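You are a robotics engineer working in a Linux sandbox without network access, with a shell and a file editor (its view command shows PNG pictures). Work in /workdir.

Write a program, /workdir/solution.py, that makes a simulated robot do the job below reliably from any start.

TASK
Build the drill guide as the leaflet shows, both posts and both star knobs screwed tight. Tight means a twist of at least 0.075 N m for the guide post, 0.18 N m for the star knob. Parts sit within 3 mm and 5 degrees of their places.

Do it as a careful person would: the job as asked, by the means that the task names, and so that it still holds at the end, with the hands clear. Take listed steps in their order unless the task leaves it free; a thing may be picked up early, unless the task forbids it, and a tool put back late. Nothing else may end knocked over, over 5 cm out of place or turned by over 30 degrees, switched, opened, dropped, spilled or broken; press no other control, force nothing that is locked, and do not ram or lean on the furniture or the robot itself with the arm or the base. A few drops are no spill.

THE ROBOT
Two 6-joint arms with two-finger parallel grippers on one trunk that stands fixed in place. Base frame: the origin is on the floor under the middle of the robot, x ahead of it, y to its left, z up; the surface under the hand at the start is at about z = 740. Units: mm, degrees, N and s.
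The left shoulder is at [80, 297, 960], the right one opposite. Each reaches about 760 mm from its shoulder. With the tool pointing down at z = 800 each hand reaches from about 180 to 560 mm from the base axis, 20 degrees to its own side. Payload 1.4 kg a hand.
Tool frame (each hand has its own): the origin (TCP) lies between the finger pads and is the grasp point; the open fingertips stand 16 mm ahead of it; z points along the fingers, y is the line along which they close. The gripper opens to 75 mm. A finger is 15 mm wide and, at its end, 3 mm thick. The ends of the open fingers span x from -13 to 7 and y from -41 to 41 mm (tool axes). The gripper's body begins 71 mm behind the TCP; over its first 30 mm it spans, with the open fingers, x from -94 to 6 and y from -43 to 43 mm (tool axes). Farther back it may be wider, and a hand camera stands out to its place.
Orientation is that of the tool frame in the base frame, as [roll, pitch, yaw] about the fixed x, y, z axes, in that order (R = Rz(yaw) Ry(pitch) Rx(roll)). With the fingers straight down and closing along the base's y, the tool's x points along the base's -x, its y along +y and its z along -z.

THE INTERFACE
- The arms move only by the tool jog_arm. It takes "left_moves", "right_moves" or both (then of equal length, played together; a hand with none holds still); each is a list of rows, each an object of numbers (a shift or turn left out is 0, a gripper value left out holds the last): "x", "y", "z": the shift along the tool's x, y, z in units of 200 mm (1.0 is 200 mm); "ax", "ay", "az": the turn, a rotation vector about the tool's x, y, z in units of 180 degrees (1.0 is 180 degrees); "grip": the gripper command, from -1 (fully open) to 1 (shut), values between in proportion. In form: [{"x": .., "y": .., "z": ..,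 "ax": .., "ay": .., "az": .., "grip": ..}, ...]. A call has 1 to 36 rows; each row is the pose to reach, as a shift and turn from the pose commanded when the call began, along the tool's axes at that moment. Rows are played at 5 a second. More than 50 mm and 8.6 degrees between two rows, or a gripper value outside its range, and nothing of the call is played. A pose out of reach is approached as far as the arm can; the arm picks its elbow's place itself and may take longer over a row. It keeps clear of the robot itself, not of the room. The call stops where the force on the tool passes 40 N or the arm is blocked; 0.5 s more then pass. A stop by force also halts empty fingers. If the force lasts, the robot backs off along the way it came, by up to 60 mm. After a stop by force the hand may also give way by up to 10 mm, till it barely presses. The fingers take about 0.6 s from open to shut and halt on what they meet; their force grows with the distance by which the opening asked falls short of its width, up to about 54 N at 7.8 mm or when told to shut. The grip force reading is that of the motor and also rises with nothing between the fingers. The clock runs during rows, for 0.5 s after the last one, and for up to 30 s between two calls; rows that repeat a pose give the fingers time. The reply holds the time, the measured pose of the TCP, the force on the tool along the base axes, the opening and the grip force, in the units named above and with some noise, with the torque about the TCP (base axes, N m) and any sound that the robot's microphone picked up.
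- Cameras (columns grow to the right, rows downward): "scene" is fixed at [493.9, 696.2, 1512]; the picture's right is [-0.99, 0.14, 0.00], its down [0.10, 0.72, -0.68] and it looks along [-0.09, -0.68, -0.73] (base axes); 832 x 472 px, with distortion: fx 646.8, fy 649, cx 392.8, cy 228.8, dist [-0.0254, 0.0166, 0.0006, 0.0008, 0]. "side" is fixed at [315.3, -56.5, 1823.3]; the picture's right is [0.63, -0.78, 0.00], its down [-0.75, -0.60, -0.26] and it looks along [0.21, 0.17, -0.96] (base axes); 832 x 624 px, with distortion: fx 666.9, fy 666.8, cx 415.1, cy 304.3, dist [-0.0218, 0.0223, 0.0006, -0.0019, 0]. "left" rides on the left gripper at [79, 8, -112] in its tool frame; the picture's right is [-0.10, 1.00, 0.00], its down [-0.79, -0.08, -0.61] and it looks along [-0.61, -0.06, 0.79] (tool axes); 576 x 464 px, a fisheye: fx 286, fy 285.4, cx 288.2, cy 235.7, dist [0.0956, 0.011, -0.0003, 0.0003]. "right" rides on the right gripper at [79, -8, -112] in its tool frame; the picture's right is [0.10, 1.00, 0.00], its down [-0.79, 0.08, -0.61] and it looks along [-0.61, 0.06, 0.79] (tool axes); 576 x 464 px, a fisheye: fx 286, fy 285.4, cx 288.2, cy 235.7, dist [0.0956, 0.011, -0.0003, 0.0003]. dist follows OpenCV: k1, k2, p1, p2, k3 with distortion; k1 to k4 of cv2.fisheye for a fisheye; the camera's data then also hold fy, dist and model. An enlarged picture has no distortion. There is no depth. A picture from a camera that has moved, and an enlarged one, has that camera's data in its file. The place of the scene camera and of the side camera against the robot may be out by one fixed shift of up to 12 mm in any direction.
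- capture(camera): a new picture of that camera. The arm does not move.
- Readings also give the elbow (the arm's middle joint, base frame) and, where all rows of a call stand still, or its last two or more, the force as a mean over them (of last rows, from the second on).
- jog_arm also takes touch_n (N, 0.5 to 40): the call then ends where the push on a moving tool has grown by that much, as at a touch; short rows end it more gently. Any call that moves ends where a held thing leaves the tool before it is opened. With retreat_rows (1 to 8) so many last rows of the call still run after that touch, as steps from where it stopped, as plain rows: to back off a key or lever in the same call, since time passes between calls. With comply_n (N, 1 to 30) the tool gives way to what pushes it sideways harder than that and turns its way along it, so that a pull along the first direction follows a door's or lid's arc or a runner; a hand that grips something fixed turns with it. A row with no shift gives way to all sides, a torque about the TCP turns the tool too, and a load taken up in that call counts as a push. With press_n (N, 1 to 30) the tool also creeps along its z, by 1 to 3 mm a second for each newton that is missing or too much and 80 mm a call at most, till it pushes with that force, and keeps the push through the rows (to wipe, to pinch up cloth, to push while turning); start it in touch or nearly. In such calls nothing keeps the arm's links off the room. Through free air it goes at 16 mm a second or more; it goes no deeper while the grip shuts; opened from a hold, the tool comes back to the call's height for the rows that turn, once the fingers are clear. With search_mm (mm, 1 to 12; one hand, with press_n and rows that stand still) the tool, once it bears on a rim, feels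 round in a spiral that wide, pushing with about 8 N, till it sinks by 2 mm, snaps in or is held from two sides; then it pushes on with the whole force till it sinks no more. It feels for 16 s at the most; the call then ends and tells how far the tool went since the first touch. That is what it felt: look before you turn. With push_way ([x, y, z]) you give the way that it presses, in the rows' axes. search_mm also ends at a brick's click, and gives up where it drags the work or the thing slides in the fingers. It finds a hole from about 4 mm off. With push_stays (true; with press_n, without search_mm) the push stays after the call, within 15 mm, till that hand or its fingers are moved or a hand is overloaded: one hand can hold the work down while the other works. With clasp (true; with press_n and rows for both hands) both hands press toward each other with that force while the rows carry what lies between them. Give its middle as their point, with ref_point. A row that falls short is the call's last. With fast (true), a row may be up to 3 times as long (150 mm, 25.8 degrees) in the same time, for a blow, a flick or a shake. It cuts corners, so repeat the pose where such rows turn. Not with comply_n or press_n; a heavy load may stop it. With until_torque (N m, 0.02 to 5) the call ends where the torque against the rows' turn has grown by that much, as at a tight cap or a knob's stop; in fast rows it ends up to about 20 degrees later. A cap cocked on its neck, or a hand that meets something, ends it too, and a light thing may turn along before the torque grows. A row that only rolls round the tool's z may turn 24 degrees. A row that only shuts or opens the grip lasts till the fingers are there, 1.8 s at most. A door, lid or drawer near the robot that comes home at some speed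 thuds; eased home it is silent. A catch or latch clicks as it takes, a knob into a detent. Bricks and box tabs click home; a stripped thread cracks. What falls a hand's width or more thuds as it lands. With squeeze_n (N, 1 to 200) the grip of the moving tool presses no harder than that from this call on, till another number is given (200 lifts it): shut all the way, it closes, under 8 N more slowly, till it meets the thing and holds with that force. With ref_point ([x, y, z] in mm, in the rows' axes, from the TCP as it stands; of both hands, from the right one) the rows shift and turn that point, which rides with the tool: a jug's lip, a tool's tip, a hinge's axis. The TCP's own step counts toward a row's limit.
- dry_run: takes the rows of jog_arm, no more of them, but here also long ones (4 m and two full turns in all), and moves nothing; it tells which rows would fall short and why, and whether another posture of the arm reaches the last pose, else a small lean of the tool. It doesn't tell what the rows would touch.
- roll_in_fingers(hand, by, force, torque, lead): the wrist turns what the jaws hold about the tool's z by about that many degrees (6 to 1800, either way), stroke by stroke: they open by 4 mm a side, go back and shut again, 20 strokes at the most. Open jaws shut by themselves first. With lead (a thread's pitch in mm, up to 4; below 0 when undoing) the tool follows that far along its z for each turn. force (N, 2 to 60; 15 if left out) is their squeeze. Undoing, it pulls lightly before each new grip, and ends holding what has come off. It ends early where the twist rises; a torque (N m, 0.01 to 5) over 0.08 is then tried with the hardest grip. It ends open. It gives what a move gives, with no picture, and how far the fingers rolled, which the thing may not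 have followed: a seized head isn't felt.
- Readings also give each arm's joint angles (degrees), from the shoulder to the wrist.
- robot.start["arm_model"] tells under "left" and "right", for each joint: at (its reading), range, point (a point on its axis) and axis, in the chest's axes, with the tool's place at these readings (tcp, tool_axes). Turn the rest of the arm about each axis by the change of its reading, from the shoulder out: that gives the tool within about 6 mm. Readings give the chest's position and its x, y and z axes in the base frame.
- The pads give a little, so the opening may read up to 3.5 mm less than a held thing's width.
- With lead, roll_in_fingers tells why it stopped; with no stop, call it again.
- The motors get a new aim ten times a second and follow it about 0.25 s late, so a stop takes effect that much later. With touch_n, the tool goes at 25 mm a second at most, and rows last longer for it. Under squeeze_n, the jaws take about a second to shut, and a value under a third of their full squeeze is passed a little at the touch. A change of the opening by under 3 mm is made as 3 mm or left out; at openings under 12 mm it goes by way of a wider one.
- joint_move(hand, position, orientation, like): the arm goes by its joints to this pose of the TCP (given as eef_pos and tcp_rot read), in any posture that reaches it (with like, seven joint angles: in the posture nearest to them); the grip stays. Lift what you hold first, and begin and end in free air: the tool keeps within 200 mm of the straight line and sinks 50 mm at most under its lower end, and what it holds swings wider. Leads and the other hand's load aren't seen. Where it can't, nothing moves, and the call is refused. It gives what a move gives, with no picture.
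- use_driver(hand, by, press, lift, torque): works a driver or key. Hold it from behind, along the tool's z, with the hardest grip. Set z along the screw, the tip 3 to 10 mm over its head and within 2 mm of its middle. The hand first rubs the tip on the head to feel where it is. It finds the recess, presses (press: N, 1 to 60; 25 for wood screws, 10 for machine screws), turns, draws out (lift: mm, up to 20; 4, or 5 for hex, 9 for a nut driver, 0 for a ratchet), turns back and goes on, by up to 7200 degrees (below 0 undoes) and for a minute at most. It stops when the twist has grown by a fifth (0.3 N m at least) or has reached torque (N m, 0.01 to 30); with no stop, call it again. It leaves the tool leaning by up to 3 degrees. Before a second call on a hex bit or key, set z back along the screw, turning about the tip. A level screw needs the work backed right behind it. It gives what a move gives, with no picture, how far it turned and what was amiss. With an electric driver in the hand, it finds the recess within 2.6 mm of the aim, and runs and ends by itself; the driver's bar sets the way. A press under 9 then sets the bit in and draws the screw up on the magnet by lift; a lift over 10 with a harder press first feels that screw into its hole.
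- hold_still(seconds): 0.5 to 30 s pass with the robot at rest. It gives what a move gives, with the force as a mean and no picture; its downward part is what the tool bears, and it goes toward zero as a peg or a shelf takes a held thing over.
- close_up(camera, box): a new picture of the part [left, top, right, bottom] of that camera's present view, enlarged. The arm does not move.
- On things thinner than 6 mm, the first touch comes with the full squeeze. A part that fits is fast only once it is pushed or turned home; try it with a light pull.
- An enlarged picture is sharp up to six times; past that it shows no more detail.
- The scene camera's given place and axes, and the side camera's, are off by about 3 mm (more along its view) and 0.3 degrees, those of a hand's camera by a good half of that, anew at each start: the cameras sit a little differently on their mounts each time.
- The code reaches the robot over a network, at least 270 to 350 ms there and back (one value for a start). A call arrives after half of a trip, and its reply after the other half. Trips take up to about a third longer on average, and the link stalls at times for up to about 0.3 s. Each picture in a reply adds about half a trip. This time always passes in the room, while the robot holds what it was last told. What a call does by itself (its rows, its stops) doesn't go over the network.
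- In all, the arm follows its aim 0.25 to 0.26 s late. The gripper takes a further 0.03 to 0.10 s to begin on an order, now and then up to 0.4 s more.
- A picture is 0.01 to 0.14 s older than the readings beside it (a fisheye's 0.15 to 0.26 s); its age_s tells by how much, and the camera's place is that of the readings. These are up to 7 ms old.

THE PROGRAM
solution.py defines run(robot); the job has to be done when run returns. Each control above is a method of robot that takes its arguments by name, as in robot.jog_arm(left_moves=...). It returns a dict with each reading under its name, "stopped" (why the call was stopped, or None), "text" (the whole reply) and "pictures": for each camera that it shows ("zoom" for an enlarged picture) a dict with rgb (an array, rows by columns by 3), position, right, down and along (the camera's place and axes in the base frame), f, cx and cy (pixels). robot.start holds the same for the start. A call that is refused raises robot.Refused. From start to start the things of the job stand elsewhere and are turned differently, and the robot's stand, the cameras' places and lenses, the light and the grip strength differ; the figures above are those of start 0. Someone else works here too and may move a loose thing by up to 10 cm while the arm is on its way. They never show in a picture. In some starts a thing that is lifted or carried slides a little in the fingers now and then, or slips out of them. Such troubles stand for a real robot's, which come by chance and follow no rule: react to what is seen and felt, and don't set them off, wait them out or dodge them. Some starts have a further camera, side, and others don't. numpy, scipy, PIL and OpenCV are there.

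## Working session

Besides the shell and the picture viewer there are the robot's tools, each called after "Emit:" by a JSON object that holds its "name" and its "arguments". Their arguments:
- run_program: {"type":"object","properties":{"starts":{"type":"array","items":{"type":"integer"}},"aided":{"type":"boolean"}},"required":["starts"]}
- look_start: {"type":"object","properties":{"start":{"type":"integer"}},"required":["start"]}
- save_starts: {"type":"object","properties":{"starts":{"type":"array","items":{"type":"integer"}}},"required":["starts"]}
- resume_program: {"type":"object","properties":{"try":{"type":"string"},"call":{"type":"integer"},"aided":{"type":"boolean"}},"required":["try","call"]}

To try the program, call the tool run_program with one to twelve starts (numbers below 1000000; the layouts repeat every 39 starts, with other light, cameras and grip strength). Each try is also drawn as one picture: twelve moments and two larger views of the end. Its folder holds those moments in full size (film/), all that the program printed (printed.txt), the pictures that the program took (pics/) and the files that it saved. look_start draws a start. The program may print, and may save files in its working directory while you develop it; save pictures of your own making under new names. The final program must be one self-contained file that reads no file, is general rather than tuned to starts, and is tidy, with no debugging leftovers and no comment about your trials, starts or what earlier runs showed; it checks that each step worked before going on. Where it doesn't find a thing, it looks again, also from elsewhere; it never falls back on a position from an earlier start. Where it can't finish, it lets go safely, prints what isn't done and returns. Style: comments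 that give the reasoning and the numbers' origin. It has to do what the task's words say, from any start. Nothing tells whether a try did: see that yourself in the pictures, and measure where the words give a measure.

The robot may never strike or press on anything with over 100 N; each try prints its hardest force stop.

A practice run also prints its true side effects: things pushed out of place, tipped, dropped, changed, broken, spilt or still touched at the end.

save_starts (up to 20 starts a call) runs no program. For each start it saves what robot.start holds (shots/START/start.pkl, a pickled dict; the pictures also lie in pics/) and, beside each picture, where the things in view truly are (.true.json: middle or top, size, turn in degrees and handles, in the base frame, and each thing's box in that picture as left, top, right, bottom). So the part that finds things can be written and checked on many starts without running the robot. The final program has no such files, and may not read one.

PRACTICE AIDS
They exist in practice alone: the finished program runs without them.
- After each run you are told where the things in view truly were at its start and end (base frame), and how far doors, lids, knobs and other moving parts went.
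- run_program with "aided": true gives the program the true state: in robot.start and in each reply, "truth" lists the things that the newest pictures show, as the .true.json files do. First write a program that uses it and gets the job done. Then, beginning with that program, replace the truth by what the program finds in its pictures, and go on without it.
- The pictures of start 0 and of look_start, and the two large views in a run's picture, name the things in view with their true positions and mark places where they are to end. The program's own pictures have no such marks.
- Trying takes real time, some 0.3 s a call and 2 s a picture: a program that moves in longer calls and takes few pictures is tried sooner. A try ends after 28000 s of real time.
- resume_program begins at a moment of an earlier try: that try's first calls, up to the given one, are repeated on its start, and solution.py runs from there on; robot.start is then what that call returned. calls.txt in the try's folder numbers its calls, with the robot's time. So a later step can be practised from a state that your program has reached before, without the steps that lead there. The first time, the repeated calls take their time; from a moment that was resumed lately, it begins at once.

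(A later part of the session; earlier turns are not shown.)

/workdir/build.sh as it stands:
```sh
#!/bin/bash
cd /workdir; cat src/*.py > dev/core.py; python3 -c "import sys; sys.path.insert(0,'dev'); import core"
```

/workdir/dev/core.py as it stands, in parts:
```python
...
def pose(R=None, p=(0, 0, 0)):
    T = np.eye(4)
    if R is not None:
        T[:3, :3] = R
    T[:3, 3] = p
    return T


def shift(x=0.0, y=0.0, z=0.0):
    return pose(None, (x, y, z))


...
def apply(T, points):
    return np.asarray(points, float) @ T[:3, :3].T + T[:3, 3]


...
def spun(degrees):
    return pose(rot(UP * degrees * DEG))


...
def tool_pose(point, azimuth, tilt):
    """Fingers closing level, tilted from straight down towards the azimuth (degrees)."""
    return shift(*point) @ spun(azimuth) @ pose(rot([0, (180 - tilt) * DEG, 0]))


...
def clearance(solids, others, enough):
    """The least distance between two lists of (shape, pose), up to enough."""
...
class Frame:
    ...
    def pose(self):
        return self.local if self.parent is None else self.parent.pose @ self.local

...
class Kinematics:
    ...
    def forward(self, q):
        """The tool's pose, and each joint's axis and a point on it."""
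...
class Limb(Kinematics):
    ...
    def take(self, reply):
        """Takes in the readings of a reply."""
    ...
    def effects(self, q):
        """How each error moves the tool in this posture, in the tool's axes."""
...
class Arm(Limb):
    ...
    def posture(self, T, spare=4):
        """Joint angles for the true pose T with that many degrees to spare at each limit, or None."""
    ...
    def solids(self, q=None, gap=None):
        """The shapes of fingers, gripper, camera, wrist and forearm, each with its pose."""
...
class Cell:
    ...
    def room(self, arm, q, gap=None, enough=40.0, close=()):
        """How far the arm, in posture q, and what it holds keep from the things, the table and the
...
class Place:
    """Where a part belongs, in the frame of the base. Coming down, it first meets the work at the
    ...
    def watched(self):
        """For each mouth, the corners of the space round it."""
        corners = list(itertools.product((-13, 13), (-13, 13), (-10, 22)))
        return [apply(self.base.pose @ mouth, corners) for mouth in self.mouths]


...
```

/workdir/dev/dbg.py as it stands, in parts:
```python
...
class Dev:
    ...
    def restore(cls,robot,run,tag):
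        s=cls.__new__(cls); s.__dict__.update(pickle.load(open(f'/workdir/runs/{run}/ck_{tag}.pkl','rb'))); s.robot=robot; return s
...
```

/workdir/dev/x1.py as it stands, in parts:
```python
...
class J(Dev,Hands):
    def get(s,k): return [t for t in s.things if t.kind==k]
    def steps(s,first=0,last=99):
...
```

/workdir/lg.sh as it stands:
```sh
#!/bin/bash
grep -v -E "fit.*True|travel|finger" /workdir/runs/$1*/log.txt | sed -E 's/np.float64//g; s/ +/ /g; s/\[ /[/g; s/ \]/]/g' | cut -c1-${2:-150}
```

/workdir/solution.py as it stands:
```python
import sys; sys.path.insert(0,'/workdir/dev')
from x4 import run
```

```bash
cd /workdir; cat src/c_motion.py
```

```text
# ---------------------------------------------------------------------------------------------
# Moving and looking
# ---------------------------------------------------------------------------------------------

class Failed(Exception):
    """A step that could not be done, or did not work."""


class Arm(Limb):
    """An arm with its hand: what it can reach, the room it takes up, and what it holds."""

    def __init__(self, belief, side, start):
        super().__init__(belief, side, start)
        self.aim = self.read        # the reading that the present command is expected to give
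        self.held = None

    def as_read(self, T):
        """What the readings show when the tool is truly at T."""
        q = self.solve(T)
        return T @ inv(step((self.effect if q is None else self.effects(q)) @ self.errors))

    def posture(self, T, spare=4):
        """Joint angles for the true pose T with that many degrees to spare at each limit, or None."""
        q = self.solve(self.as_read(T))
        if q is None or (np.abs(q - self.limits.mean(1)) > np.ptp(self.limits, axis=1) / 2 - spare * DEG).any():
            return None
        points = self.forward(q)[2]
        bend = np.arccos(unit(points[2] - points[1]) @ unit(points[3] - points[2]))
        return q if bend > self.LEAST_BEND + 2 * spare * DEG else None

    def pose_at(self, q):
        return self.forward(q)[0] @ step(self.effects(q) @ self.errors)

    def solids(self, q=None, gap=None):
        """The shapes of fingers, gripper, camera, wrist and forearm, each with its pose."""
        T, q = (self.pose, self.q) if q is None else (self.pose_at(q), q)
        gap = self.gap if gap is None else gap
        _, axes, points = self.forward(q)
        roll = q[5] * (self.axes[5] @ self.tool[:3, 2]) / DEG
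        along = unit(points[3] - points[2])
        return [(SHAPES["finger+"], T @ shift(y=gap / 2)), (SHAPES["finger-"], T @ shift(y=-gap / 2)),
                (SHAPES["gripper"], T), (SHAPES["camera"], T),
                (SHAPES["wrist"], T @ shift(x=-44) @ spun(-roll) @ shift(x=44)),
                (SHAPES["forearm"], pose(np.c_[axes[2], cross(along, axes[2]), along], points[2]))]


class Cell:
    """The robot, and the things that it knows of."""

    def __init__(self, robot):
        self.robot = robot
        self.belief = Belief()
        self.arms = [Arm(self.belief, side, robot.start) for side in ("left", "right")]
        self.things = []

    def other(self, arm):
        return self.arms[arm is self.arms[0]]

    def call(self, name, **arguments):
        reply = getattr(self.robot, name)(**arguments)
        if "left_eef_pos" in reply:
            for arm in self.arms:
                arm.take(reply)
        return reply

    # Moving ----------------------------------------------------------------------------------

    def jog(self, arm, aims, gap=None, pace=1.0, rest=1, free=True, **options):
        """Plays a path of poses, as they are read. Returns why it was stopped, or None."""
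        path = [arm.aim]
        for aim in aims:
            start, change = path[-1], difference(path[-1], aim)
            n = int(max(norm(change[:3]) / 44, norm(change[3:]) / (8 * DEG)) / pace) + 1
            path += [moved(start, change * (i + 1) / n) for i in range(n)]
        path = path[1:] + path[-1:] * rest
        grip = {} if gap is None else {"grip": float(np.clip(1 - gap / 37.5, -1, 1))}
        while path:
            # 22 rows of 8 degrees keep a call's turn under half a turn.
            part, path = path[:22], path[22:]
            rows = []
            for aim in part:
                change = inv(arm.aim) @ aim
                numbers = np.r_[change[:3, 3] / 200, rotvec(change) / np.pi].tolist()
                rows.append(dict(zip(("x", "y", "z", "ax", "ay", "az"), numbers), **grip))
            reply = self.call("jog_arm", **{arm.side + "_moves": rows}, **options)
            arm.aim = part[-1]
            if reply["stopped"] or "press_n" in options:
                arm.aim = arm.read
            if reply["stopped"]:
                return reply["stopped"]
        if free:
            # Part of a miss is the joints' friction, which stays; part is chance, which doesn't.
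            miss = difference(arm.aim, arm.read)
            arm.aim = moved(arm.aim, miss * (0.6 if norm(miss[:3]) < 2.5 else 1))
        return None

    def move(self, arm, T, **options):
        """A straight move to the true pose T."""
        return self.jog(arm, [arm.as_read(T)], **options)

    def settle(self, arm, T, within=0.7, point=(0, 0, 0), tries=6, **options):
        """Goes to T and corrects until that point of the tool is so near its place sideways, and
        twice that in height: each move ends about 0.7 mm off, by chance."""
        for _ in range(tries):
            if self.move(arm, T, **options):
                raise Failed("the %s hand met something" % arm.side)
            miss = apply(arm.pose, point) - apply(T, point)
            if norm(miss[:2]) < within and abs(miss[2]) < 2 * within:
                break

    def set_gap(self, arm, gap, **options):
        self.jog(arm, [arm.aim], gap, free=False, **options)

    def room(self, arm, q, gap=None, enough=40.0, close=()):
        """How far the arm, in posture q, and what it holds keep from the things, the table and the
        other arm. The things in close may be touched by the fingers and by what they hold."""
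        solids = arm.solids(q, gap)
        front, body = solids[:2], solids[2:]
        if arm.held:
            front.append((arm.held.shape, body[0][1] @ arm.held.local))
        # The other arm is given 20 mm more, since the robot's own guard stops short of it.
        least = clearance(front + body, self.other(arm).solids(), enough + 20) - 20
        least = min(least, min((shape.skin @ T[2, :3]).min() + T[2, 3] for shape, T in body) - TABLE)
        things = [thing for thing in self.things if thing is not arm.held]
        least = clearance(body, [(thing.shape, thing.pose) for thing in things], least)
        return clearance(front, [(thing.shape, thing.pose) for thing in things if thing not in close], least)

    def travel(self, arm, goal, gap=None, margin=18.0):
        """Goes to the true pose goal by the shortest way that keeps the margin from everything."""
        end = arm.posture(goal, 2)
        if end is None:
            raise Failed("out of the %s hand's reach" % arm.side)
        width = arm.gap if gap is None else max(gap, arm.gap)
        nodes = [arm.q, end]
        for T, rise, back in itertools.product((arm.pose, goal), (0, 40, 90, 150, 220), (0, 60, 150)):
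            home = unit((arm.shoulder - T[:3, 3]) * [1, 1, 0])
            nodes.append(arm.posture(shift(*(rise * UP + back * home)) @ T) if rise or back else None)
        for azimuth, far, tilt in itertools.product((-50, -20, 10, 40), (300, 450), (25,)):
            azimuth *= np.sign(arm.shoulder[1])
            point = apply(spun(azimuth), [far, 0, 0]) + [*arm.shoulder[:2], 1060]
            nodes.append(arm.posture(tool_pose(point, azimuth, tilt)))
        nodes = np.array([q for q in nodes if q is not None])
        places = np.array([arm.forward(q)[0][:3, 3] for q in nodes])
        # A turn of the wrist sweeps the camera, some 150 mm from the fingers.
        lengths = norm(places[:, None] - places) + 150 * norm(nodes[:, None, 3:] - nodes[:, 3:]) + 1
        slack = [self.room(arm, q, width) - 2 for q in nodes[:2]]

        def leg_is_free(i, j):
            done = 0.0
            while done < lengths[i, j]:
                q = nodes[i] + (nodes[j] - nodes[i]) * done / lengths[i, j]
                place = arm.forward(q)[0][:3, 3]
                # Near both ends there may be no more room than the ends themselves have.
                need = min(margin, *(slack + 0.1 * norm(places[:2] - place)))
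                spare = self.room(arm, q, width, margin + 35) - need
                if spare < 0 or place[2] < min(places[:2, 2].min() - 3, TABLE + 50):
                    return False
                done += spare + 6
            return True

        costs, free = lengths + 40, set()
        while True:
            before = dijkstra(costs, indices=0, return_predecessors=True)[1]
            if before[1] < 0:
                raise Failed("no free way for the %s hand" % arm.side)
            route = [1]
            while route[0]:
                route.insert(0, before[route[0]])
            legs = list(zip(route, route[1:]))
            blocked = next((leg for leg in legs if leg not in free
                            and not (leg_is_free(*leg) and not free.add(leg))), None)
            if blocked is None:
                break
            costs[blocked] = costs[blocked[::-1]] = 0
        aims = []
        for i, j in legs:
            n = int(lengths[i, j] / 45) + 1
            aims += [arm.forward(nodes[i] + (nodes[j] - nodes[i]) * (k + 1) / n)[0] for k in range(n)]
        self.note("travel", arm.side, len(legs), len(aims), goal[:3, 3], slack)  # DBG
        stopped = self.jog(arm, aims, gap)
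        if stopped:
            raise Failed("the %s hand was stopped on its way: %s" % (arm.side, stopped))

    # Looking ---------------------------------------------------------------------------------

    def blockers(self, arm, thing):
        """What may hide the thing from this arm's camera."""
        return (arm.solids()[:3] + self.other(arm).solids()
                + [(other.shape, other.pose) for other in self.things if other is not thing])

    def picture(self, arm, points=None, border=12.0):
        """A view from the hand's camera; enlarged round the points, if they fill only a part of it."""
        # A picture is a little older than the readings, and the arm may still be settling.
        self.belief.loosen(arm, np.r_[np.zeros(len(arm.ERRORS) - 6), spread(0.15, 0.15, 0.03, 0.03)])
        box = None
        if points is not None:
            points = apply(inv(arm.camera.pose), points)
            pixels = arm.lens.project(points)
            size = np.array([arm.lens.width, arm.lens.height])
            low, high = pixels.min(0).clip(0, size), pixels.max(0).clip(0, size)
            # Enlargements are sharp up to six times, which is a box of 96 pixels.
            side = int(max(96, (high - low).max() + 2 * border * arm.lens.f[0] / norm(points).min()))
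            if side < 380:
                corner = np.clip((low + high - side) / 2, 0, size - side).astype(int)
                box = np.r_[corner, corner + side].tolist()
        if box:
            picture = self.call("close_up", camera=arm.side, box=box)["pictures"]["zoom"]
        else:
            picture = self.call("capture", camera=arm.side)["pictures"][arm.side]
        return View(picture, arm)

    def fit(self, view, things, least=0.4):
        """Corrects the places of the things by a view; returns those that were found in it."""
        found = []
        for thing in things:
            fit = Fit(view, thing, functools.partial(self.blockers, view.arm, thing)).run()
            if fit.support > least and fit.surprise < 7 and fit.count > 20:
                fit.keep()
                found.append(thing)
            else:
                fit.undo()
            fit.count and self.note("  fit", view.arm.side, thing.kind, "sup %.2f n %d sur %.1f" % (fit.support, fit.count, fit.surprise), thing in found)  # DBG
        self.draw(view, things, found)  # DBG
        return found

    def look(self, arm, things, around=None, border=12.0):
        """Looks at the things, or at these points of them, and returns those that were found."""
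        if around is None:
            around = np.vstack([apply(thing.pose, thing.shape.skin) for thing in things])
        return self.fit(self.picture(arm, around, border), things)

    def calibrate(self, arm):
        """Finds the camera's true place on the hand from the outline of the open fingers."""
        fingers = [Thing(self.belief, kind, arm, shift(y=side * arm.gap / 2), spread(0.25, 0.25, 0.2, 0.2))
                   for kind, side in (("finger+", 1), ("finger-", -1))]
        view = self.picture(arm, np.vstack([apply(f.pose, [(0, 0, 16), (0, 10, -15), (0, -10, -15)])
                                            for f in fingers]), 5)
        for finger in fingers:
            fit = Fit(view, finger, list).run()
            if fit.support > 0.4:
                fit.keep()
            else:
                fit.undo()
            self.note("  finger", fit.support, fit.surprise, difference(arm.mount, arm.camera.local) * [1, 1, 1, 57, 57, 57])  # DBG
```

```bash
cd /workdir; cat src/e_hands.py; cat dev/dbg.py dev/x1.py
```

```text
# ---------------------------------------------------------------------------------------------
# Taking parts and putting them in place
# ---------------------------------------------------------------------------------------------

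TIP = np.array([0.0, 0.0, 12.0])    # the middle of the fingertips' pads, in the tool frame
TILTS = (0, 10, 20, 28, 36, 44, 52)
ALL_ROUND = range(0, 360, 10)


class Grip:
    """How a kind of part is held: its width between the pads, how high over its foot the
    fingers end, the squeeze, and the ways that the hand may point in the part's frame."""

    def __init__(self, width, low, squeeze, azimuths=ALL_ROUND):
        self.width, self.low, self.squeeze, self.azimuths = width, low, squeeze, azimuths
        self.opening = min(width + 14, 75)

    def way(self, azimuth, tilt):
        """The tool's pose in the part's frame."""
        c, s = np.cos(tilt * DEG), np.sin(tilt * DEG)
        if self.low is None:    # a post: as low as leaves 13 mm between its top and the gripper
            height = POST_LENGTH - 46 / c - TIP[2] * c
        else:                   # the fingertip's lowest corner is 4 mm beyond TIP and 6 mm aside
            height = self.low + 4 * c + 6 * s
        return tool_pose(UP * height, azimuth, tilt) @ shift(*-TIP)


GRIPS = {
    "insert": Grip(44, 13.5, 25), "bush": Grip(18.8, 22.5, 20), "post": Grip(12, None, 40),
    "seat": Grip(26, 2.5, 20), "spring": Grip(19.4, 14, 15),
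    "carriage": Grip(10, 89, 54, range(0, 360, 60)),    # by two flats of its shank
    "yoke": Grip(71.7, 3, 40, [a + b for a in (0, 180) for b in range(-50, 51, 10)]),
    "knob": Grip(26, 7, 25, range(0, 360, 60)),         # between its lobes
}


class Place:
    """Where a part belongs, in the frame of the base. Coming down, it first meets the work at the
    height level, at each x in mouths; a threaded part stops short of home by thread."""

    def __init__(self, base, kind, x, z, level, mouths=None, under=0.0, thread=0.0):
        self.base, self.kind, self.local, self.thread = base, kind, shift(x, 0, z), thread
        self.entry = level - z - under
        self.mouths = [shift(m, 0, level) for m in mouths or [x]]
        self.turns = (0, 180) if mouths else ALL_ROUND

    @property
    def pose(self):
        return self.base.pose @ self.local

    def watched(self):
        """For each mouth, the corners of the space round it."""
        corners = list(itertools.product((-13, 13), (-13, 13), (-10, 22)))
        return [apply(self.base.pose @ mouth, corners) for mouth in self.mouths]


class Hands(Cell):
    def family(self, thing):
        """The thing, what it stands in, and all else that stands in that."""
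        def root(t):
            return root(t.parent) if isinstance(t.parent, Thing) else t

        return [t for t in self.things if root(t) is root(thing)]

    def ease(self, arm, poses, gap, close):
        """How well the arm can work at all these poses: mm of room, less some for an awkward wrist."""
        postures = [arm.posture(T) for T in poses]
        if any(q is None for q in postures):
            return -np.inf
        room = min(self.room(arm, q, gap, 14, close) for q in postures)
        q = postures[0]
        awkward = 2 * abs(q[5]) + 2 * abs(q[4] - np.pi / 2) + 4 * any(arm.posture(T, 8) is None for T in poses)
        return room - awkward if room > 2 else -np.inf

    def plan(self, part, place):
        """The arm, the tool's pose in the part's frame, and the part's turn in its place."""
        grip, best = GRIPS[part.kind], (-np.inf,)
        near = [part] + [t for t in self.family(part) if t.kind in ("rack", "rest")]
        work = [part] + [t for t in self.family(place.base) if t.kind != "post" or len(place.mouths) == 1]
        heights = (place.entry + 22, max(place.entry - 40, 0) if part.kind in ("seat", "spring") else 0)
        for arm in sorted(self.arms, key=lambda a: norm(a.shoulder - part.pose[:3, 3])):
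            for tilt in TILTS:
                @functools.cache
                def putting(azimuth):
                    T = place.pose @ grip.way(azimuth, tilt)
                    return self.ease(arm, [shift(z=h) @ T for h in heights], grip.opening, work)

                for azimuth in grip.azimuths:
                    T = part.pose @ grip.way(azimuth, tilt)
                    taking = self.ease(arm, [T, shift(z=35) @ T], grip.opening, near)
                    if taking > -np.inf:
                        ease, turn = max((putting((azimuth + turn) % 360), turn) for turn in place.turns)
                        score = min(taking, ease) + 0.3 * max(taking, ease) - tilt / 10
                        if score > best[0]:
                            best = score, arm, grip.way(azimuth, tilt), turn, tilt, azimuth
            if best[0] > -np.inf:
                self.note("plan", part.kind, arm.side, best[0], best[3:])  # DBG
                return best[1:4]
        raise Failed("no hand can bring the %s to its place" % part.kind)

    def viewpoint(self, arm, points, things, keep_off=()):
        """A pose from which this hand's camera sees the points from another side than the other's."""
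        middle = points.mean(0)
        first = unit((middle - self.other(arm).camera.pose[:3, 3]) * [1, 1, 0])
        solids = self.other(arm).solids() + [(t.shape, t.pose) for t in self.things if t not in things]
        rated = []
        for azimuth, dip, far in itertools.product(range(-180, 180, 12), (15, 25, 38, 52), (215, 270)):
            way = apply(spun(azimuth), [np.cos(dip * DEG), 0, -np.sin(dip * DEG)])
            # The points are to appear 20 degrees above the picture's middle, clear of the fingers.
            T = tool_pose((0, 0, 0), azimuth, 90 - dip - 18)
            T = shift(*(middle - far * way - apply(T, arm.mount[:3, 3]))) @ T
            q = arm.posture(T)
            if q is not None:
                across = abs(cross(first, unit(way * [1, 1, 0]))[2])
                rated.append((min(across, 0.95) - abs(dip - 25) / 150 - far / 600 - 0.05 * abs(q[5])
                              - hidden(points, middle - far * way, solids).mean(), T, q))
        for _, T, q in sorted(rated, key=lambda r: -r[0]):
            if self.room(arm, q, 75) > 25 and clearance(arm.solids(q, 75), keep_off, 45) >= 45:
                return T
        return None

    def park(self, arm):
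        side = np.sign(arm.shoulder[1])
        T = tool_pose((330, 400 * side, 1030), 20 * side, 10)
        if norm(arm.pose[:3, 3] - T[:3, 3]) > 30:
            self.travel(arm, T)

    def loosen_grip(self, arm, slide, swing):
        """The held part may have slid (mm) and swung (degrees) in the plane of the pads."""
        back = inv(arm.held.local) @ shift(*TIP)
        self.belief.loosen(arm.held, adjoint(back) * np.r_[slide, 0.15, slide, np.array([0.3, swing, 0.6]) * DEG])

    def grasp(self, arm, part, way):
        """Takes the part with the tool at that pose in the part's frame, and lifts it clear."""
        grip = GRIPS[part.kind]
        # Tall parts are come at along the fingers, as their tops stand in the way from above.
        out = -(part.pose @ way)[:3, 2] if part.kind in ("post", "spring") else UP
        self.travel(arm, shift(*(45 * out)) @ part.pose @ way, grip.opening)
        self.belief.loosen(part, spread(3, 0, 0, 2 * bool(part.shape.period)))
        if part not in self.look(arm, [part], border=25):
            raise Failed("lost")
        self.settle(arm, shift(*(20 * out)) @ part.pose @ way, 1.2, pace=0.5)
        self.look(arm, [part])
        self.settle(arm, part.pose @ way, 0.8, pace=0.3)
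        self.look(arm, [part])
        self.tell(part)  # DBG
        self.note("at grasp", difference(part.pose @ way, arm.pose) * [1, 1, 1, 57, 57, 57], arm.force)  # DBG
        self.set_gap(arm, 0, squeeze_n=grip.squeeze)
        self.note("closed", arm.gap, self.reply[arm.side + "_gripper_force"], arm.force)  # DBG
        part.hand_over(arm)
        arm.held = part
        self.belief.loosen(part, spread(0.8, 0.5, 0.7, 2 * bool(part.shape.period)))
        self.move(arm, shift(*(40 * part.pose[:3, 2])) @ arm.pose, pace=0.3, rest=2)
        self.loosen_grip(arm, 1, 2)
        self.look(arm, [part])
        self.note("lifted", arm.gap, arm.force, difference(inv(way), part.local) * [1, 1, 1, 57, 57, 57])  # DBG
        self.tell(part)  # DBG

    def press(self, arm, force, seconds):
        """Creeps straight down until the hand pushes with that force."""
        self.jog(arm, [arm.aim], rest=int(5 * seconds), press_n=force, push_way=(-arm.read[2, :3]).tolist())

    def put(self, arm, place, turn):
        """Brings the held part over its place, lines it up by both hands' cameras, and lowers it."""
        part, helper = arm.held, self.other(arm)
        guides = [t for t in self.family(place.base) if t.kind in ("base", "insert", "post", "yoke")]
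        point = apply(part.local, UP * (place.mouths[0][2, 3] - place.local[2, 3] - place.entry))

        def goal(height):
            return shift(z=height) @ place.pose @ spun(turn) @ inv(part.local)

        def offset():
            return inv(place.pose @ spun(turn)) @ part.pose

        def watch():
            for eye, points in itertools.product((arm, helper), place.watched()):
                self.look(eye, guides + [part], points, 20)
            tell("seen")  # DBG

        def tell(tag):  # DBG
            self.note("  " + tag, offset()[:3, 3], rotvec(offset()) / DEG, "F", arm.force, "gap", arm.gap)  # DBG

        self.travel(arm, goal(place.entry + 22))
        self.belief.loosen(place.base, spread(1, 0, 0, 0.5))
        self.loosen_grip(arm, 2, 3)
        self.look(arm, guides + [part])
        below = [solid for h in (place.entry, max(place.entry - 100, 0))
                 for solid in arm.solids(arm.posture(goal(h), 0))]
        self.travel(helper, self.viewpoint(helper, np.vstack(place.watched()), guides + [part], below), 75)
        self.look(helper, guides + [part])
        lowest = place.thread
        if part.kind in ("seat", "spring"):
            # The hand can follow only until the top of the post nears the gripper.
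            lowest = place.entry
            while self.room(arm, arm.posture(goal(lowest - 2), 0), None, 10, guides) > 6:
                lowest -= 2
        for attempt in range(6):
            self.settle(arm, goal(place.entry + 5), 1.0, point, pace=0.3)
            watch()
            self.settle(arm, goal(place.entry + 2), 0.5, point, pace=0.3)
            tell("hover")  # DBG
            self.tell(part)  # DBG
            if place.entry < 30:
                self.press(arm, 6, 1 + place.entry / 12)
            else:
                for push in range(3):
                    if not self.move(arm, goal(lowest), pace=0.2, touch_n=7, free=False):
                        break
                    tell("touch")  # DBG
            tell("down")  # DBG
            if offset()[2, 3] < lowest + 3:
                break
            self.belief.loosen(place.base, spread(0.7, 0, 0, 0.5))
            self.loosen_grip(arm, 1, 2)
        self.tell(part)  # DBG
        self.set_gap(arm, GRIPS[part.kind].opening)
        arm.held = None
        part.put(place.base, place.local @ shift(z=place.thread) @ spun(turn), spread(0.3, 1.5, 0.3, 2))
        self.belief.loosen(place.base, spread(1, 0, 0, 0.5))
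        out = -arm.pose[:3, 2] if part.kind in ("post", "seat", "spring") else UP
        self.move(arm, shift(*(30 * out)) @ arm.pose, pace=0.3)
        for eye in self.arms:
            self.look(eye, guides + [part], apply(part.pose, part.shape.skin))
        self.note("released", (inv(place.pose) @ part.pose)[:3, 3], lean(part.local))  # DBG
        self.tell(part)  # DBG

    def sweep(self, arm, part, most=120):
        """For strokes round the part's axis: the tilt, the first azimuth and the length in degrees."""
        grip, best = GRIPS[part.kind], (0, 0, 0, 0)
        for tilt in TILTS:
            postures = [arm.posture(shift(*part.pose[:3, 3]) @ grip.way(a, tilt)) for a in ALL_ROUND]
            free = [q is not None and self.room(arm, q, grip.opening, 6, [part]) > 5 for q in postures]
            for i in np.flatnonzero(free):
                n = 0
                while 10 * n < most and free[i - n - 1]:
                    n += 1
                best = max(best, (10 * n - 0.6 * tilt - 5 * abs(postures[i - n // 2][5]), tilt, 10 * i, 10 * n))
        return best

    def screw(self, part, place, squeeze, needed, extra=0):
        """Turns the part clockwise, stroke by stroke, until the fingers slip on it."""
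        grip = GRIPS[part.kind]
        arm = min(self.arms, key=lambda a: norm(a.shoulder - part.pose[:3, 3]))
        self.park(self.other(arm))
        _, tilt, first, span = self.sweep(arm, part)
        self.note("sweep", arm.side, tilt, first, span)  # DBG

        def way(turned):
            return shift(*part.pose[:3, 3]) @ grip.way(first - turned, tilt)

        def arc(start, end):
            return [arm.as_read(way(a)) for a in np.linspace(start, end, 2 + int(abs(end - start) / 7.6))[1:]]

        out = -way(0)[:3, 2] if part.kind == "post" else UP
        self.travel(arm, shift(*(30 * out)) @ way(0), grip.opening)
        for stroke in range(30):
            self.belief.loosen(place.base, spread(1, 0, 0, 1))
            self.belief.loosen(part, spread(0.05, 0.5, 0.05, 30 * bool(part.shape.period)))
            self.look(arm, [place.base, part])
            self.settle(arm, way(0), 1.0, TIP, pace=0.5)
            self.set_gap(arm, 0, squeeze_n=squeeze, rest=0)
            self.jog(arm, arc(0, span), rest=0, press_n=8, push_way=(-arm.read[2, :3]).tolist())
            twist = self.reply[arm.side + "_wrist_torque"][2]
            self.note("stroke", stroke, twist, arm.force, arm.gap, "left", part.local[2, 3] - place.local[2, 3], self.true(part), self.true(place.base))  # DBG
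            self.set_gap(arm, grip.opening, rest=0)
            if twist > needed:
                extra -= 1
                if extra < 0:
                    break
            self.jog(arm, arc(span, 0), rest=0)
        part.put(place.base, place.local, spread(0.05, 0.1, 0.1, 30 * bool(part.shape.period)))
        out = -arm.pose[:3, 2] if part.kind == "post" else UP
        self.move(arm, shift(*(30 * out)) @ arm.pose, pace=0.3)
import sys; sys.path.insert(0,'/workdir/dev')
from core import *
import pickle,time
np.set_printoptions(suppress=True,linewidth=200,precision=2)
KIND={'drill guide base':'base','centre insert':'insert','spring seat':'seat','top yoke':'yoke','chuck carriage':'carriage','star knob':'knob','return spring':'spring','guide post':'post','drill bush':'bush','post rack':'rack','carriage rest':'rest'}
def overlay(view,things,blockers,path=None,k=2,col=(0,255,0),img=None):
    if img is None:
        g=(view.rgb/255.)**0.7*255
        img=cv2.resize(g.astype(np.uint8),None,fx=k,fy=k,interpolation=cv2.INTER_CUBIC)
    for t in things:
        if t.kind=='rest': continue
        try: px=Fit(view,t,lambda:blockers(t)).outline(spacing=4)[0]
        except Exception as e: continue
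        for x,y in px[view.within(px,0)]:
            cv2.circle(img,(int((x+.5)*k),int((y+.5)*k)),1 if k>1 else 0,col,-1)
    if path: cv2.imwrite(path,img[...,::-1])
    return img

import os
class Dev:
    """Mixed into the job in practice runs."""
    _log=None; _n=0; calls=0; clock=0; truth={}; DRAW=True
    def note(s,*a):
        if Dev._log is None: Dev._log=open('log.txt','w')
        print('%3d %5.0f'%(s.calls,s.clock),*[np.round(x,2) if isinstance(x,(float,np.ndarray,list)) and not (isinstance(x,list) and x and not isinstance(x[0],float)) else x for x in a],file=Dev._log,flush=True)
    def call(s,name,**kw):
        r=super().call(name,**kw); s.calls+=1; s.clock=r.get('clock',s.clock)
        if r.get('stopped'): s.note('   STOP',name,r['stopped'][:110])
        for line in r['text'].split('\n'):
            if name not in('capture','close_up') and not line.startswith(('left','right','chest','clock','stopped')): s.note('   TEXT',line[:150])
        if 'truth' in r: s.truth=r['truth']
        s.reply=r
        return r
    def draw(s,view,things,found):
        if not s.DRAW: return
        bl=lambda t:s.blockers(view.arm,t)
        img=overlay(view,found,bl,k=1); img=overlay(view,[t for t in things if t not in found],bl,k=1,col=(255,0,255),img=img)
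        os.makedirs('ov',exist_ok=True); cv2.imwrite('ov/%04d_%s.jpg'%(s.calls,view.arm.side[0]),img[...,::-1],[1,92])
    def tell(s,t):
        c=apply(t.pose,t.shape.bounds[0]); tr=[x for x in s.truth if KIND.get(x['name'])==t.kind]
        x=min(tr,key=lambda x:norm(np.array(x['centre'])-c)) if tr else None
        s.note('  ',t.kind,'believed',c,'foot %.1f lean %.1f'%(t.pose[2,3],lean(t.pose)),*(['true',x['centre'],x['foot_top_z'],x.get('tilt'),x['yaw']] if x else []))
    def true(s,t):
        c=apply(t.pose,t.shape.bounds[0]); tr=[x for x in s.truth if KIND.get(x['name'])==t.kind]
        x=min(tr,key=lambda x:norm(np.array(x['centre'])-c)) if tr else None
        return x and '%s z%d t%s y%d'%([int(v) for v in x['centre'][:2]],x['foot_top_z'][0],x.get('tilt'),x['yaw'])
    def checkpoint(s,tag):
        r,s.robot=s.robot,None; rep,s.reply=getattr(s,'reply',None),None
        pickle.dump(s.__dict__,open('ck_%s.pkl'%tag,'wb')); s.robot=r; s.reply=rep; s.note('CHECKPOINT',tag,'call',s.calls)
    @classmethod
    def restore(cls,robot,run,tag):
        s=cls.__new__(cls); s.__dict__.update(pickle.load(open(f'/workdir/runs/{run}/ck_{tag}.pkl','rb'))); s.robot=robot; return s
    def from_truth(s):
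        for t in s.robot.start['truth']:
            if t['name'] in KIND:
                s.things.append(Thing(s.belief,KIND[t['name']],None,shift(*t['centre'][:2],t['foot_top_z'][0])@spun(t['yaw']),spread(1.5,.1,.05,1*bool(SHAPES[KIND[t['name']]].period)) if KIND[t['name']]!='post' else spread(1,.3,1,0)))
        g=lambda k:[t for t in s.things if t.kind==k]
        if not g('rest'): s.things.append(Thing(s.belief,'rest',None,shift(z=-14)@g('carriage')[0].pose,spread(1,.1,.05,1)))
        for t in g('post')+g('bush'): t.hand_over(g('rack')[0])
        g('carriage')[0].hand_over(g('rest')[0])
from dbg import *
class J(Dev,Hands):
    def get(s,k): return [t for t in s.things if t.kind==k]
    def steps(s,first=0,last=99):
        base=s.get('base')[0]; top=BOSS_TOP-POST_FOOT+POST_LENGTH; sh=BOSS_TOP-POST_FOOT+POST_SHOULDER; X=(-60,60)
        P=[Place(base,'insert',0,5,16),Place(base,'bush',0,9,29)]+[Place(base,'post',x,12,26,thread=4.5) for x in X]+[Place(base,'seat',x,26,top) for x in X]+[Place(base,'spring',x,40,top) for x in X]+[Place(base,'carriage',0,46,top,X,49),Place(base,'yoke',0,sh,top,X)]+[Place(base,'knob',x,sh+16,top,thread=3) for x in X]
        for i,p in enumerate(P):
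            if not first<=i<=last: continue
            part=[t for t in s.get(p.kind) if t.parent is not base][0]
            s.note('=====',i,p.kind)
            for a in s.arms:
                if a is not min(s.arms,key=lambda a:norm(a.shoulder-part.pose[:3,3])): s.park(a)
            arm,way,turn=s.plan(part,p); s.park(s.other(arm)); s.grasp(arm,part,way); s.put(arm,p,turn)
            if p.kind=='post': s.checkpoint('%da'%i); s.screw(part,p,45,.16)
            if p.kind=='knob': s.checkpoint('%da'%i); s.screw(part,p,25,.25)
            s.checkpoint(str(i))
        for a in s.arms: s.park(a)
def run(robot):
    s=J(robot); s.from_truth(); s.note(robot.start['truth'][-3])
    for a in s.arms:
        sg=np.sign(a.shoulder[1]); s.travel(a,tool_pose((400,200*sg,1000),-15*sg,5)); s.calibrate(a)
        s.look(a,s.get('base')+s.get('insert')+s.get('yoke')+s.get('carriage')+s.get('seat'))
    s.steps()
```

View /workdir/start0/pics/000_scene.png

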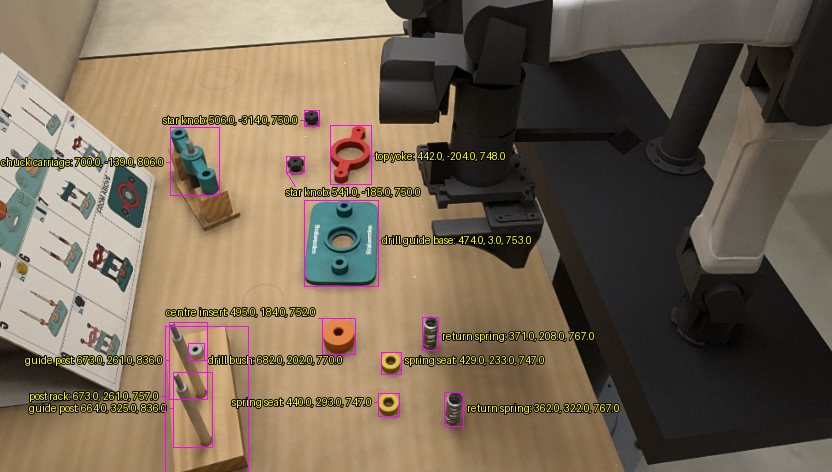

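```bash
cd /workdir; ls runs; ls runs/016_start3; ./lg.sh 016 170 | tail -60; cat mont.py
```

```text
003_start0
004_start0
005_start3
005_start6
006_start16
006_start3
007_start18
007_start19
007_start34
007_start9
008_start0
008_start3
009_start0
010_start3
011_start3
012_start3
013_start3
014_start3
015_start3
016_start3
017_start3
calls.txt
ck_0.pkl
ck_1.pkl
ck_2.pkl
ck_2a.pkl
ck_3.pkl
ck_3a.pkl
ck_4.pkl
ck_5.pkl
ck_6.pkl
ck_7.pkl
ck_8.pkl
film
film.png
log.txt
ov
pics
printed.txt
solution.py
475 826 spring believed [402.59 -44.63 961.75] foot 934.3 lean 0.3 true [403. -43. 960.] [932. 988.] 1 -121.0
476 827 STOP jog_arm stopped in row 2 (left hand): the force on the tool changed by as much as was asked; the commanded pose now li
476 827 touch [-0.87 0.73 151.46] [0.3 0.16 -0.02] F [-0.2 0.9 -1.8] gap 18.6
477 828 STOP jog_arm stopped in row 2 (left hand): the force on the tool changed by as much as was asked; the commanded pose now li
477 828 touch [0.35 1.34 150.51] [0.5 0.13 -0.12] F [-2.1 1.9 -1.2] gap 18.6
478 829 STOP jog_arm stopped in row 2 (left hand): the force on the tool changed by as much as was asked; the commanded pose now li
478 829 touch [0.28 1.01 149.11] [0.4 0.15 -0.12] F [-1.7 0.8 -0.6] gap 18.6
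478 829 down [0.28 1.01 149.11] [0.4 0.15 -0.12] F [-1.7 0.8 -0.6] gap 18.6
481 831 seen [0.51 -0.22 159.05] [-0. 0.02 -0.37] F [-3.9 3. -2.4] gap 18.6
487 840 hover [0.34 0.35 154.71] [0.21 0.11 0.06] F [0.1 0.3 -1.1] gap 18.6
487 840 spring believed [403.7 -44.05 962.26] foot 934.8 lean 0.2 true [402. -44. 960.] [933. 988.] 1 -121.0
488 841 STOP jog_arm stopped in row 1 (left hand): the force on the tool changed by as much as was asked; the commanded pose now li
488 841 touch [0.01 0.53 154.61] [0.31 0.09 0.16] F [-1.3 2.6 -2.6] gap 18.6
489 842 STOP jog_arm stopped in row 2 (left hand): the force on the tool changed by as much as was asked; the commanded pose now li
489 842 touch [0.02 0.67 152.49] [0.31 0.09 0.16] F [-2.4 2.1 -1.8] gap 18.6
490 844 STOP jog_arm stopped in row 2 (left hand): the force on the tool changed by as much as was asked; the commanded pose now li
490 844 touch [-0.16 0.42 147.64] [0.2 0.11 0.16] F [-0.1 0.6 -1.] gap 18.6
490 844 down [-0.16 0.42 147.64] [0.2 0.11 0.16] F [-0.1 0.6 -1.] gap 18.6
493 845 seen [-0.12 -0.09 159.27] [0.22 0.01 0.02] F [-4.1 3.2 -2.3] gap 18.6
498 853 hover [-0.09 -0. 154.25] [0.01 0.04 0.02] F [-1.1 1.5 -0.8] gap 18.6
498 853 spring believed [404.15 -43.49 961.8] foot 934.3 lean 0.0 true [403. -43. 960.] [932. 988.] 1 -121.0
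499 854 STOP jog_arm stopped in row 1 (left hand): the force on the tool changed by as much as was asked; the commanded pose now li
499 854 touch [0.22 -0.14 153.03] [0.01 0.04 0.02] F [-0.9 1. -1.] gap 18.6
500 855 STOP jog_arm stopped in row 2 (left hand): the force on the tool changed by as much as was asked; the commanded pose now li
500 855 touch [-0.54 -0.29 150.31] [0.01 0.04 0.02] F [-1. 0.6 -1.1] gap 18.6
501 857 STOP jog_arm stopped in row 2 (left hand): the force on the tool changed by as much as was asked; the commanded pose now li
501 857 touch [-0.15 0.19 146.38] [0.1 0.03 0.02] F [-0.4 1.3 -1.6] gap 18.6
501 857 down [-0.15 0.19 146.38] [0.1 0.03 0.02] F [-0.4 1.3 -1.6] gap 18.6
501 857 spring believed [404.31 -43.52 953.93] foot 926.4 lean 0.1 true [403. -43. 952.] [925. 980.] 1 -121.0
504 860 fit left insert sup 0.14 n 50 sur 0.4 False
505 860 fit right insert sup 0.20 n 123 sur 0.2 False
505 860 released [-0.33 0.07 -1.02] 0.36
505 860 spring believed [402.42 -44.29 806.53] foot 779.0 lean 0.3 true [402. -44. 807.] [780. 835.] 0 -113.0
505 860 CHECKPOINT 7 call 505
505 860 ===== 8 carriage
506 866 plan carriage right 13.5 (0, 36, 120)
512 874 carriage believed [608.45 -142. 805.96] foot 754.0 lean 0.0 true [610. -140. 806.] [754. 858.] 0 -105.0
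512 874 at grasp [-0.26 -0.26 -0.17 0.27 0.26 0.09] [0.3 -0.2 0.9]
513 877 closed 10.4 52.9 [1.19 0.38 1.16]
515 879 lifted 10.4 [0.87 0.47 -5.12] [-1.32 -0.64 0.26 0.41 -0.47 -0.2]
515 879 carriage believed [599.44 -144.47 835.76] foot 783.8 lean 2.0 true [600. -143. 834.] [779. 888.] 3 -105.0
517 883 fit right insert sup 0.15 n 59 sur 0.4 False
524 894 fit right insert sup 0.22 n 25 sur 0.1 False
526 894 seen [0.43 1.57 102.53] [0.21 -0.01 -0.24] F [-2.9 -1.9 -5.4] gap 10.4
527 899 hover [0.15 -0.3 99.38] [-0.16 0.08 -0.17] F [0.8 1.5 -2.9] gap 10.4
527 899 carriage believed [406.02 13.54 937.46] foot 885.5 lean 0.2 true [407. 16. 940.] [888. 993.] 1 -95.0
528 904 down [0.35 -1.38 -0.16] [-0.67 -0.55 0.2] F [-0.1 0.1 -2.7] gap 10.4
528 904 carriage believed [405.34 13.98 837.92] foot 785.9 lean 0.9 true [407. 16. 840.] [787. 893.] 1 -94.0
532 907 fit right insert sup 0.12 n 26 sur 0.1 False
532 907 released [0.1 0.03 -2.38] 0.43
532 907 carriage believed [405.73 14.1 835.7] foot 783.7 lean 0.4 true [407. 16. 839.] [787. 891.] 0 -94.0
532 907 CHECKPOINT 8 call 532
532 907 ===== 9 yoke
533 915 plan yoke right 13.42 (0, 20, 130)
539 925 yoke believed [423.4 -192.37 748.01] foot 740.0 lean 0.0 true [423. -191. 748.] [740. 756.] 0 -53.0
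539 925 at grasp [-0.92 -0.05 1.34 -0.15 0.26 0.17] [-0.1 1. 1.2]
540 927 closed 69.8 35.9 [-0.6 0.03 1.78]
542 929 lifted 69.8 [0.04 0.39 -1.24] [0.28 0.11 0.78 0.08 -0.31 0.04]
542 929 yoke believed [422.53 -192.36 787.73] foot 779.7 lean 0.7 true [422. -190. 787.] [778. 796.] 1 -53.0
544 934 fit right insert sup 0.10 n 46 sur 0.2 False
import sys
from PIL import Image, ImageDraw
def mont(files,out,cols=3,w=520):
    ims=[Image.open(f).convert('RGB') for f in files]
    ims=[i.resize((w,int(i.height*w/i.width)),Image.LANCZOS) for i in ims]
    h=max(i.height for i in ims); rows=(len(ims)+cols-1)//cols
    M=Image.new('RGB',(w*min(cols,len(ims)),h*rows))
    for k,(i,f) in enumerate(zip(ims,files)):
        ImageDraw.Draw(i).text((4,4),f.split('/')[-1],fill=(255,0,255))
        M.paste(i,((k%cols)*w,(k//cols)*h))
    M.save(out)
if __name__=='__main__':
    mont(sys.argv[3:],'/workdir/pics/m.png',int(sys.argv[1]),int(sys.argv[2]))
```

```bash
cd /workdir; cat > dev/off3.py <<'E'
from x1 import *
s=J.restore(None,'016_start3','8')
base=s.get('base')[0]; top=193; sh=165.2; X=(-60,60)
p=Place(base,'yoke',0,sh,top,X); part=s.get('yoke')[0]
L,R=s.arms
way=GRIPS['yoke'].way(130,20)
G=shift(z=p.entry+22)@p.pose@way
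q=R.posture(G); print(q/DEG)
R.q=q; R.read=R.forward(q)[0]; R.effect=R.effects(q); R.gap=70
pts=np.vstack(p.watched()); middle=pts.mean(0)
below=[x for h in (p.entry,0) for x in R.solids(R.posture(shift(z=h)@p.pose@way,0))]
for dip in (15,25,38,52,65):
  for far in (215,270,330):
    row=''
    for az in range(-180,180,12):
        w=apply(spun(az),[np.cos(dip*DEG),0,-np.sin(dip*DEG)])
        T=tool_pose((0,0,0),az,90-dip-18); T=shift(*(middle-far*w-apply(T,L.mount[:3,3])))@T
        q=L.posture(T)
        row+=' .. ' if q is None else '%3d '%min(s.room(L,q,75),clearance(L.solids(q,75),below,65)-20)
    print(dip,far,row[12:88])
print(L.limits/DEG)
E
cd dev; python3 off3.py; cat x4.py x3.py
```

```text
[42.06 37.54 55.64 68.24 92.4   9.3 ]
15 215  ..  ..  .. -30 -29 -28 -30 -29 -24 -21 -20 -22 -40 -63 -64  ..  ..  ..  .. 
15 270  ..  ..  ..  ..   0  -4   7  16  11  11  18   0 -20 -55  ..  ..  ..  ..  .. 
15 330  ..  ..  ..  ..  ..  40  40  40  40  40  40  38   4  ..  ..  ..  ..  ..  .. 
25 215  ..  ..  .. -48 -47 -45 -43 -35 -32 -32 -35 -43 -63 -63 -63  ..  ..  ..  .. 
25 270  ..  ..  ..  .. -20 -15  -7   3   2   2 -14 -33 -51 -64  ..  ..  ..  ..  .. 
25 330  ..  ..  ..  ..  ..  19  37  40  40  40  32   5 -24  ..  ..  ..  ..  ..  .. 
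38 215  ..  ..  ..  .. -50 -50 -51 -51 -58 -59 -61 -60 -61 -63 -63  ..  ..  ..  .. 
38 270  ..  ..  ..  ..  .. -48 -44 -35 -34 -45 -60 -62 -63 -62  ..  ..  ..  ..  .. 
38 330  ..  ..  ..  ..  ..  ..  -6   2   8  -2 -18 -40 -62  ..  ..  ..  ..  ..  .. 
52 215  ..  ..  ..  ..  .. -59 -58 -60 -59 -61 -61 -59 -58  ..  ..  ..  ..  ..  .. 
52 270  ..  ..  ..  ..  ..  ..  .. -61 -62 -63 -61  ..  ..  ..  ..  ..  ..  ..  .. 
52 330  ..  ..  ..  ..  ..  ..  ..  ..  ..  ..  ..  ..  ..  ..  ..  ..  ..  ..  .. 
65 215  ..  ..  ..  ..  ..  ..  ..  ..  ..  ..  ..  ..  ..  ..  ..  ..  ..  ..  .. 
65 270  ..  ..  ..  ..  ..  ..  ..  ..  ..  ..  ..  ..  ..  ..  ..  ..  ..  ..  .. 
65 330  ..  ..  ..  ..  ..  ..  ..  ..  ..  ..  ..  ..  ..  ..  ..  ..  ..  ..  .. 
[[-148.  173.]
 [ -88.  118.]
 [   2.  175.]
 [ -88.   88.]
 [   2.  178.]
 [-118.  118.]]
from x1 import *
def run(robot):
    s=J(robot); L,R=s.arms; s.park(R)
    def sweep(q0,j,end):
        q0=np.array(q0,float)*DEG; path=[L.q+(q0-L.q)*(k+1)/10 for k in range(10)]
        vals=np.linspace(q0[j]/DEG,end,26)
        for v in vals: q=q0.copy(); q[j]=v*DEG; path.append(q)
        rows=[]
        for q in path:
            c=inv(L.read)@L.forward(q)[0]; rows.append(dict(zip(("x","y","z","ax","ay","az"),np.r_[c[:3,3]/200,rotvec(c)/np.pi].tolist())))
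        try: t=robot.dry_run(left_moves=rows)['text']
        except robot.Refused as e: t=str(e)
        import re
        m=re.search(r'rows? (\d+)',t)
        s.note(q0/DEG,j,end,'->',vals[int(m.group(1))-11].round(0) if m and int(m.group(1))>10 else None,t[:170].replace('\n',' | '))
    for j5,j6 in((90,0),(90,100),(90,-100),(55,0),(125,0),(55,90),(125,90),(30,0)):
        sweep([10,30,125,-10,j5,j6],3,-86)
    for j6 in (0,100):
        sweep([10,20,80,40,90,j6],3,86)
    for j4,j6 in((60,0),(60,100),(60,-100),(0,0),(-30,0)):
        sweep([10,30,100,j4,90,j6],4,5)
    sweep([10,0,110,0,90,0],2,172); sweep([10,-10,110,30,90,0],2,172); sweep([10,50,70,30,90,0],2,16)
from x2 import *
def run(robot):
    s=K.restore(robot,'010_start3','post_free'); L,R=s.arms; arm=L
    base=s.get('base')[0]; part=s.get('post')[0]; part.local=part.local@shift(z=-2)
    def yaw(tag):
        x=[t for t in s.truth if t['name']=='guide post' and t['centre'][0]<500]
        s.note(tag,x and (x[0]['yaw'],x[0]['foot_top_z']),'gap',arm.gap,s.reply.get('left_gripper_force'),arm.force,s.reply.get('left_wrist_torque'))
    first=True
    for tilt,dz,press,sq in((0,0,8,54),(0,0,0,54),(0,25,8,54),(0,25,0,20),(30,20,8,30),(30,20,0,30)):
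        at=lambda az:shift(*part.pose[:3,3]+dz*UP)@hold(part.kind,az,tilt); a0=10; span=90
        if first: s.travel(arm,shift(z=35)@at(a0),24); s.look(arm,[base,part]); first=False
        s.settle(arm,at(a0),.8,TIP,pace=.5); s.note('---',tilt,dz,press,sq); yaw('start')
        s.set_gap(arm,0,squeeze_n=sq,rest=0); yaw('closed')
        path=[arm.as_read(at(a0-k)) for k in np.arange(7.5,span+1,7.5)]
        s.jog(arm,path,rest=0,**(dict(press_n=press,push_way=(arm.read[:3,:3].T@-UP).tolist()) if press else {}),until_torque=.15); yaw('turned')
        s.set_gap(arm,22,rest=0); yaw('opened')
        s.jog(arm,[arm.as_read(at(a0-k)) for k in np.arange(span-7.5,-1,-7.5).clip(0)],rest=0); yaw('back')
        s.look(arm,[base,part]); yaw('look')
```

```bash
cd /workdir; python3 - <<'E'
import re
p='src/e_hands.py'; s=open(p).read()
s=s.replace("(15, 25, 38, 52), (215, 270)):","(15, 25, 38, 52), (215, 270, 330)):")
open(p,'w').write(s)
E
./build.sh; cat > dev/x5.py <<'E'
from x1 import *
def run(robot):
    s=J.restore(robot,'016_start3','8')
    for a in s.arms: a.take(robot.start)
    s.steps(9,10)
E
sed -i 's/^from x[0-9]* import run/from x5 import run/' solution.py; cat solution.py
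```

```text
import sys; sys.path.insert(0,'/workdir/dev')
from x5 import run
```

Emit:
{"name": "resume_program", "arguments": {"try": "016_start3", "call": 532, "aided": true}}

```text
start 3: the program crashed; ended at 966 s after 29 calls; force stops 0; side effects: none; picture: runs/018_start3/film.png
truly, at the start (base frame, mm): drill guide base middle [407.0, 15.0, 753.0], turned -94.0 degrees; centre insert middle [412.0, 142.0, 752.0], turned -91.0 degrees; drill bush middle [569.0, 140.0, 770.0], turned -104.0 degrees; spring seat middle [356.0, 151.0, 747.0], turned -74.0 degrees; return spring middle [307.0, 223.0, 767.0], turned -107.0 degrees; spring seat middle [393.0, 231.0, 747.0], turned -125.0 degrees; return spring middle [341.0, 305.0, 767.0], turned -84.0 degrees; chuck carriage middle [610.0, -140.0, 806.0], turned -105.0 degrees; top yoke middle [423.0, -191.0, 748.0], turned -53.0 degrees; guide post middle [599.0, 261.0, 836.0], turned -14.0 degrees; star knob middle [556.0, -301.0, 750.0], turned -27.0 degrees; guide post middle [583.0, 198.0, 836.0], turned -14.0 degrees; star knob middle [408.0, -324.0, 750.0], turned 21.0 degrees; post rack middle [583.0, 198.0, 757.0], turned -104.0 degrees
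truly, at the end (base frame, mm): drill guide base middle [407.0, 15.0, 753.0], turned -94.0 degrees; centre insert middle [407.0, 15.0, 762.0], turned -85.0 degrees; drill bush middle [410.0, 12.0, 769.0], turned -147.0 degrees; spring seat middle [411.0, 75.0, 773.0], turned -124.0 degrees; return spring middle [412.0, 75.0, 807.0], turned -125.0 degrees; spring seat middle [402.0, -44.0, 773.0], turned -144.0 degrees; return spring middle [402.0, -44.0, 807.0], turned -113.0 degrees; chuck carriage middle [407.0, 16.0, 839.0], turned -94.0 degrees; top yoke middle [408.0, 15.0, 914.0], turned -95.0 degrees; guide post middle [412.0, 75.0, 843.0], turned -40.0 degrees; star knob middle [556.0, -301.0, 750.0], turned -27.0 degrees; guide post middle [402.0, -44.0, 843.0], turned -44.0 degrees; star knob middle [408.0, -324.0, 750.0], turned 21.0 degrees; carriage rest middle [604.0, -142.0, 776.0], turned -104.0 degrees; post rack middle [583.0, 198.0, 757.0], turned -104.0 degrees; drill guide leaflet middle [805.0, 56.0, 873.0], turned -98.0 degrees
Traceback (most recent call last):
  File "/workdir/dev/x5.py", line 5, in run
    s.steps(9,10)
    ~~~~~~~^^^^^^
  File "/workdir/dev/x1.py", line 13, in steps
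    arm,way,turn=s.plan(part,p); s.park(s.other(arm)); s.grasp(arm,part,way); s.put(arm,p,turn)
                                                       ~~~~~~~^^^^^^^^^^^^^^
  File "/workdir/dev/core.py", line 1235, in grasp
    raise Failed("lost")
core.Failed: lost
```

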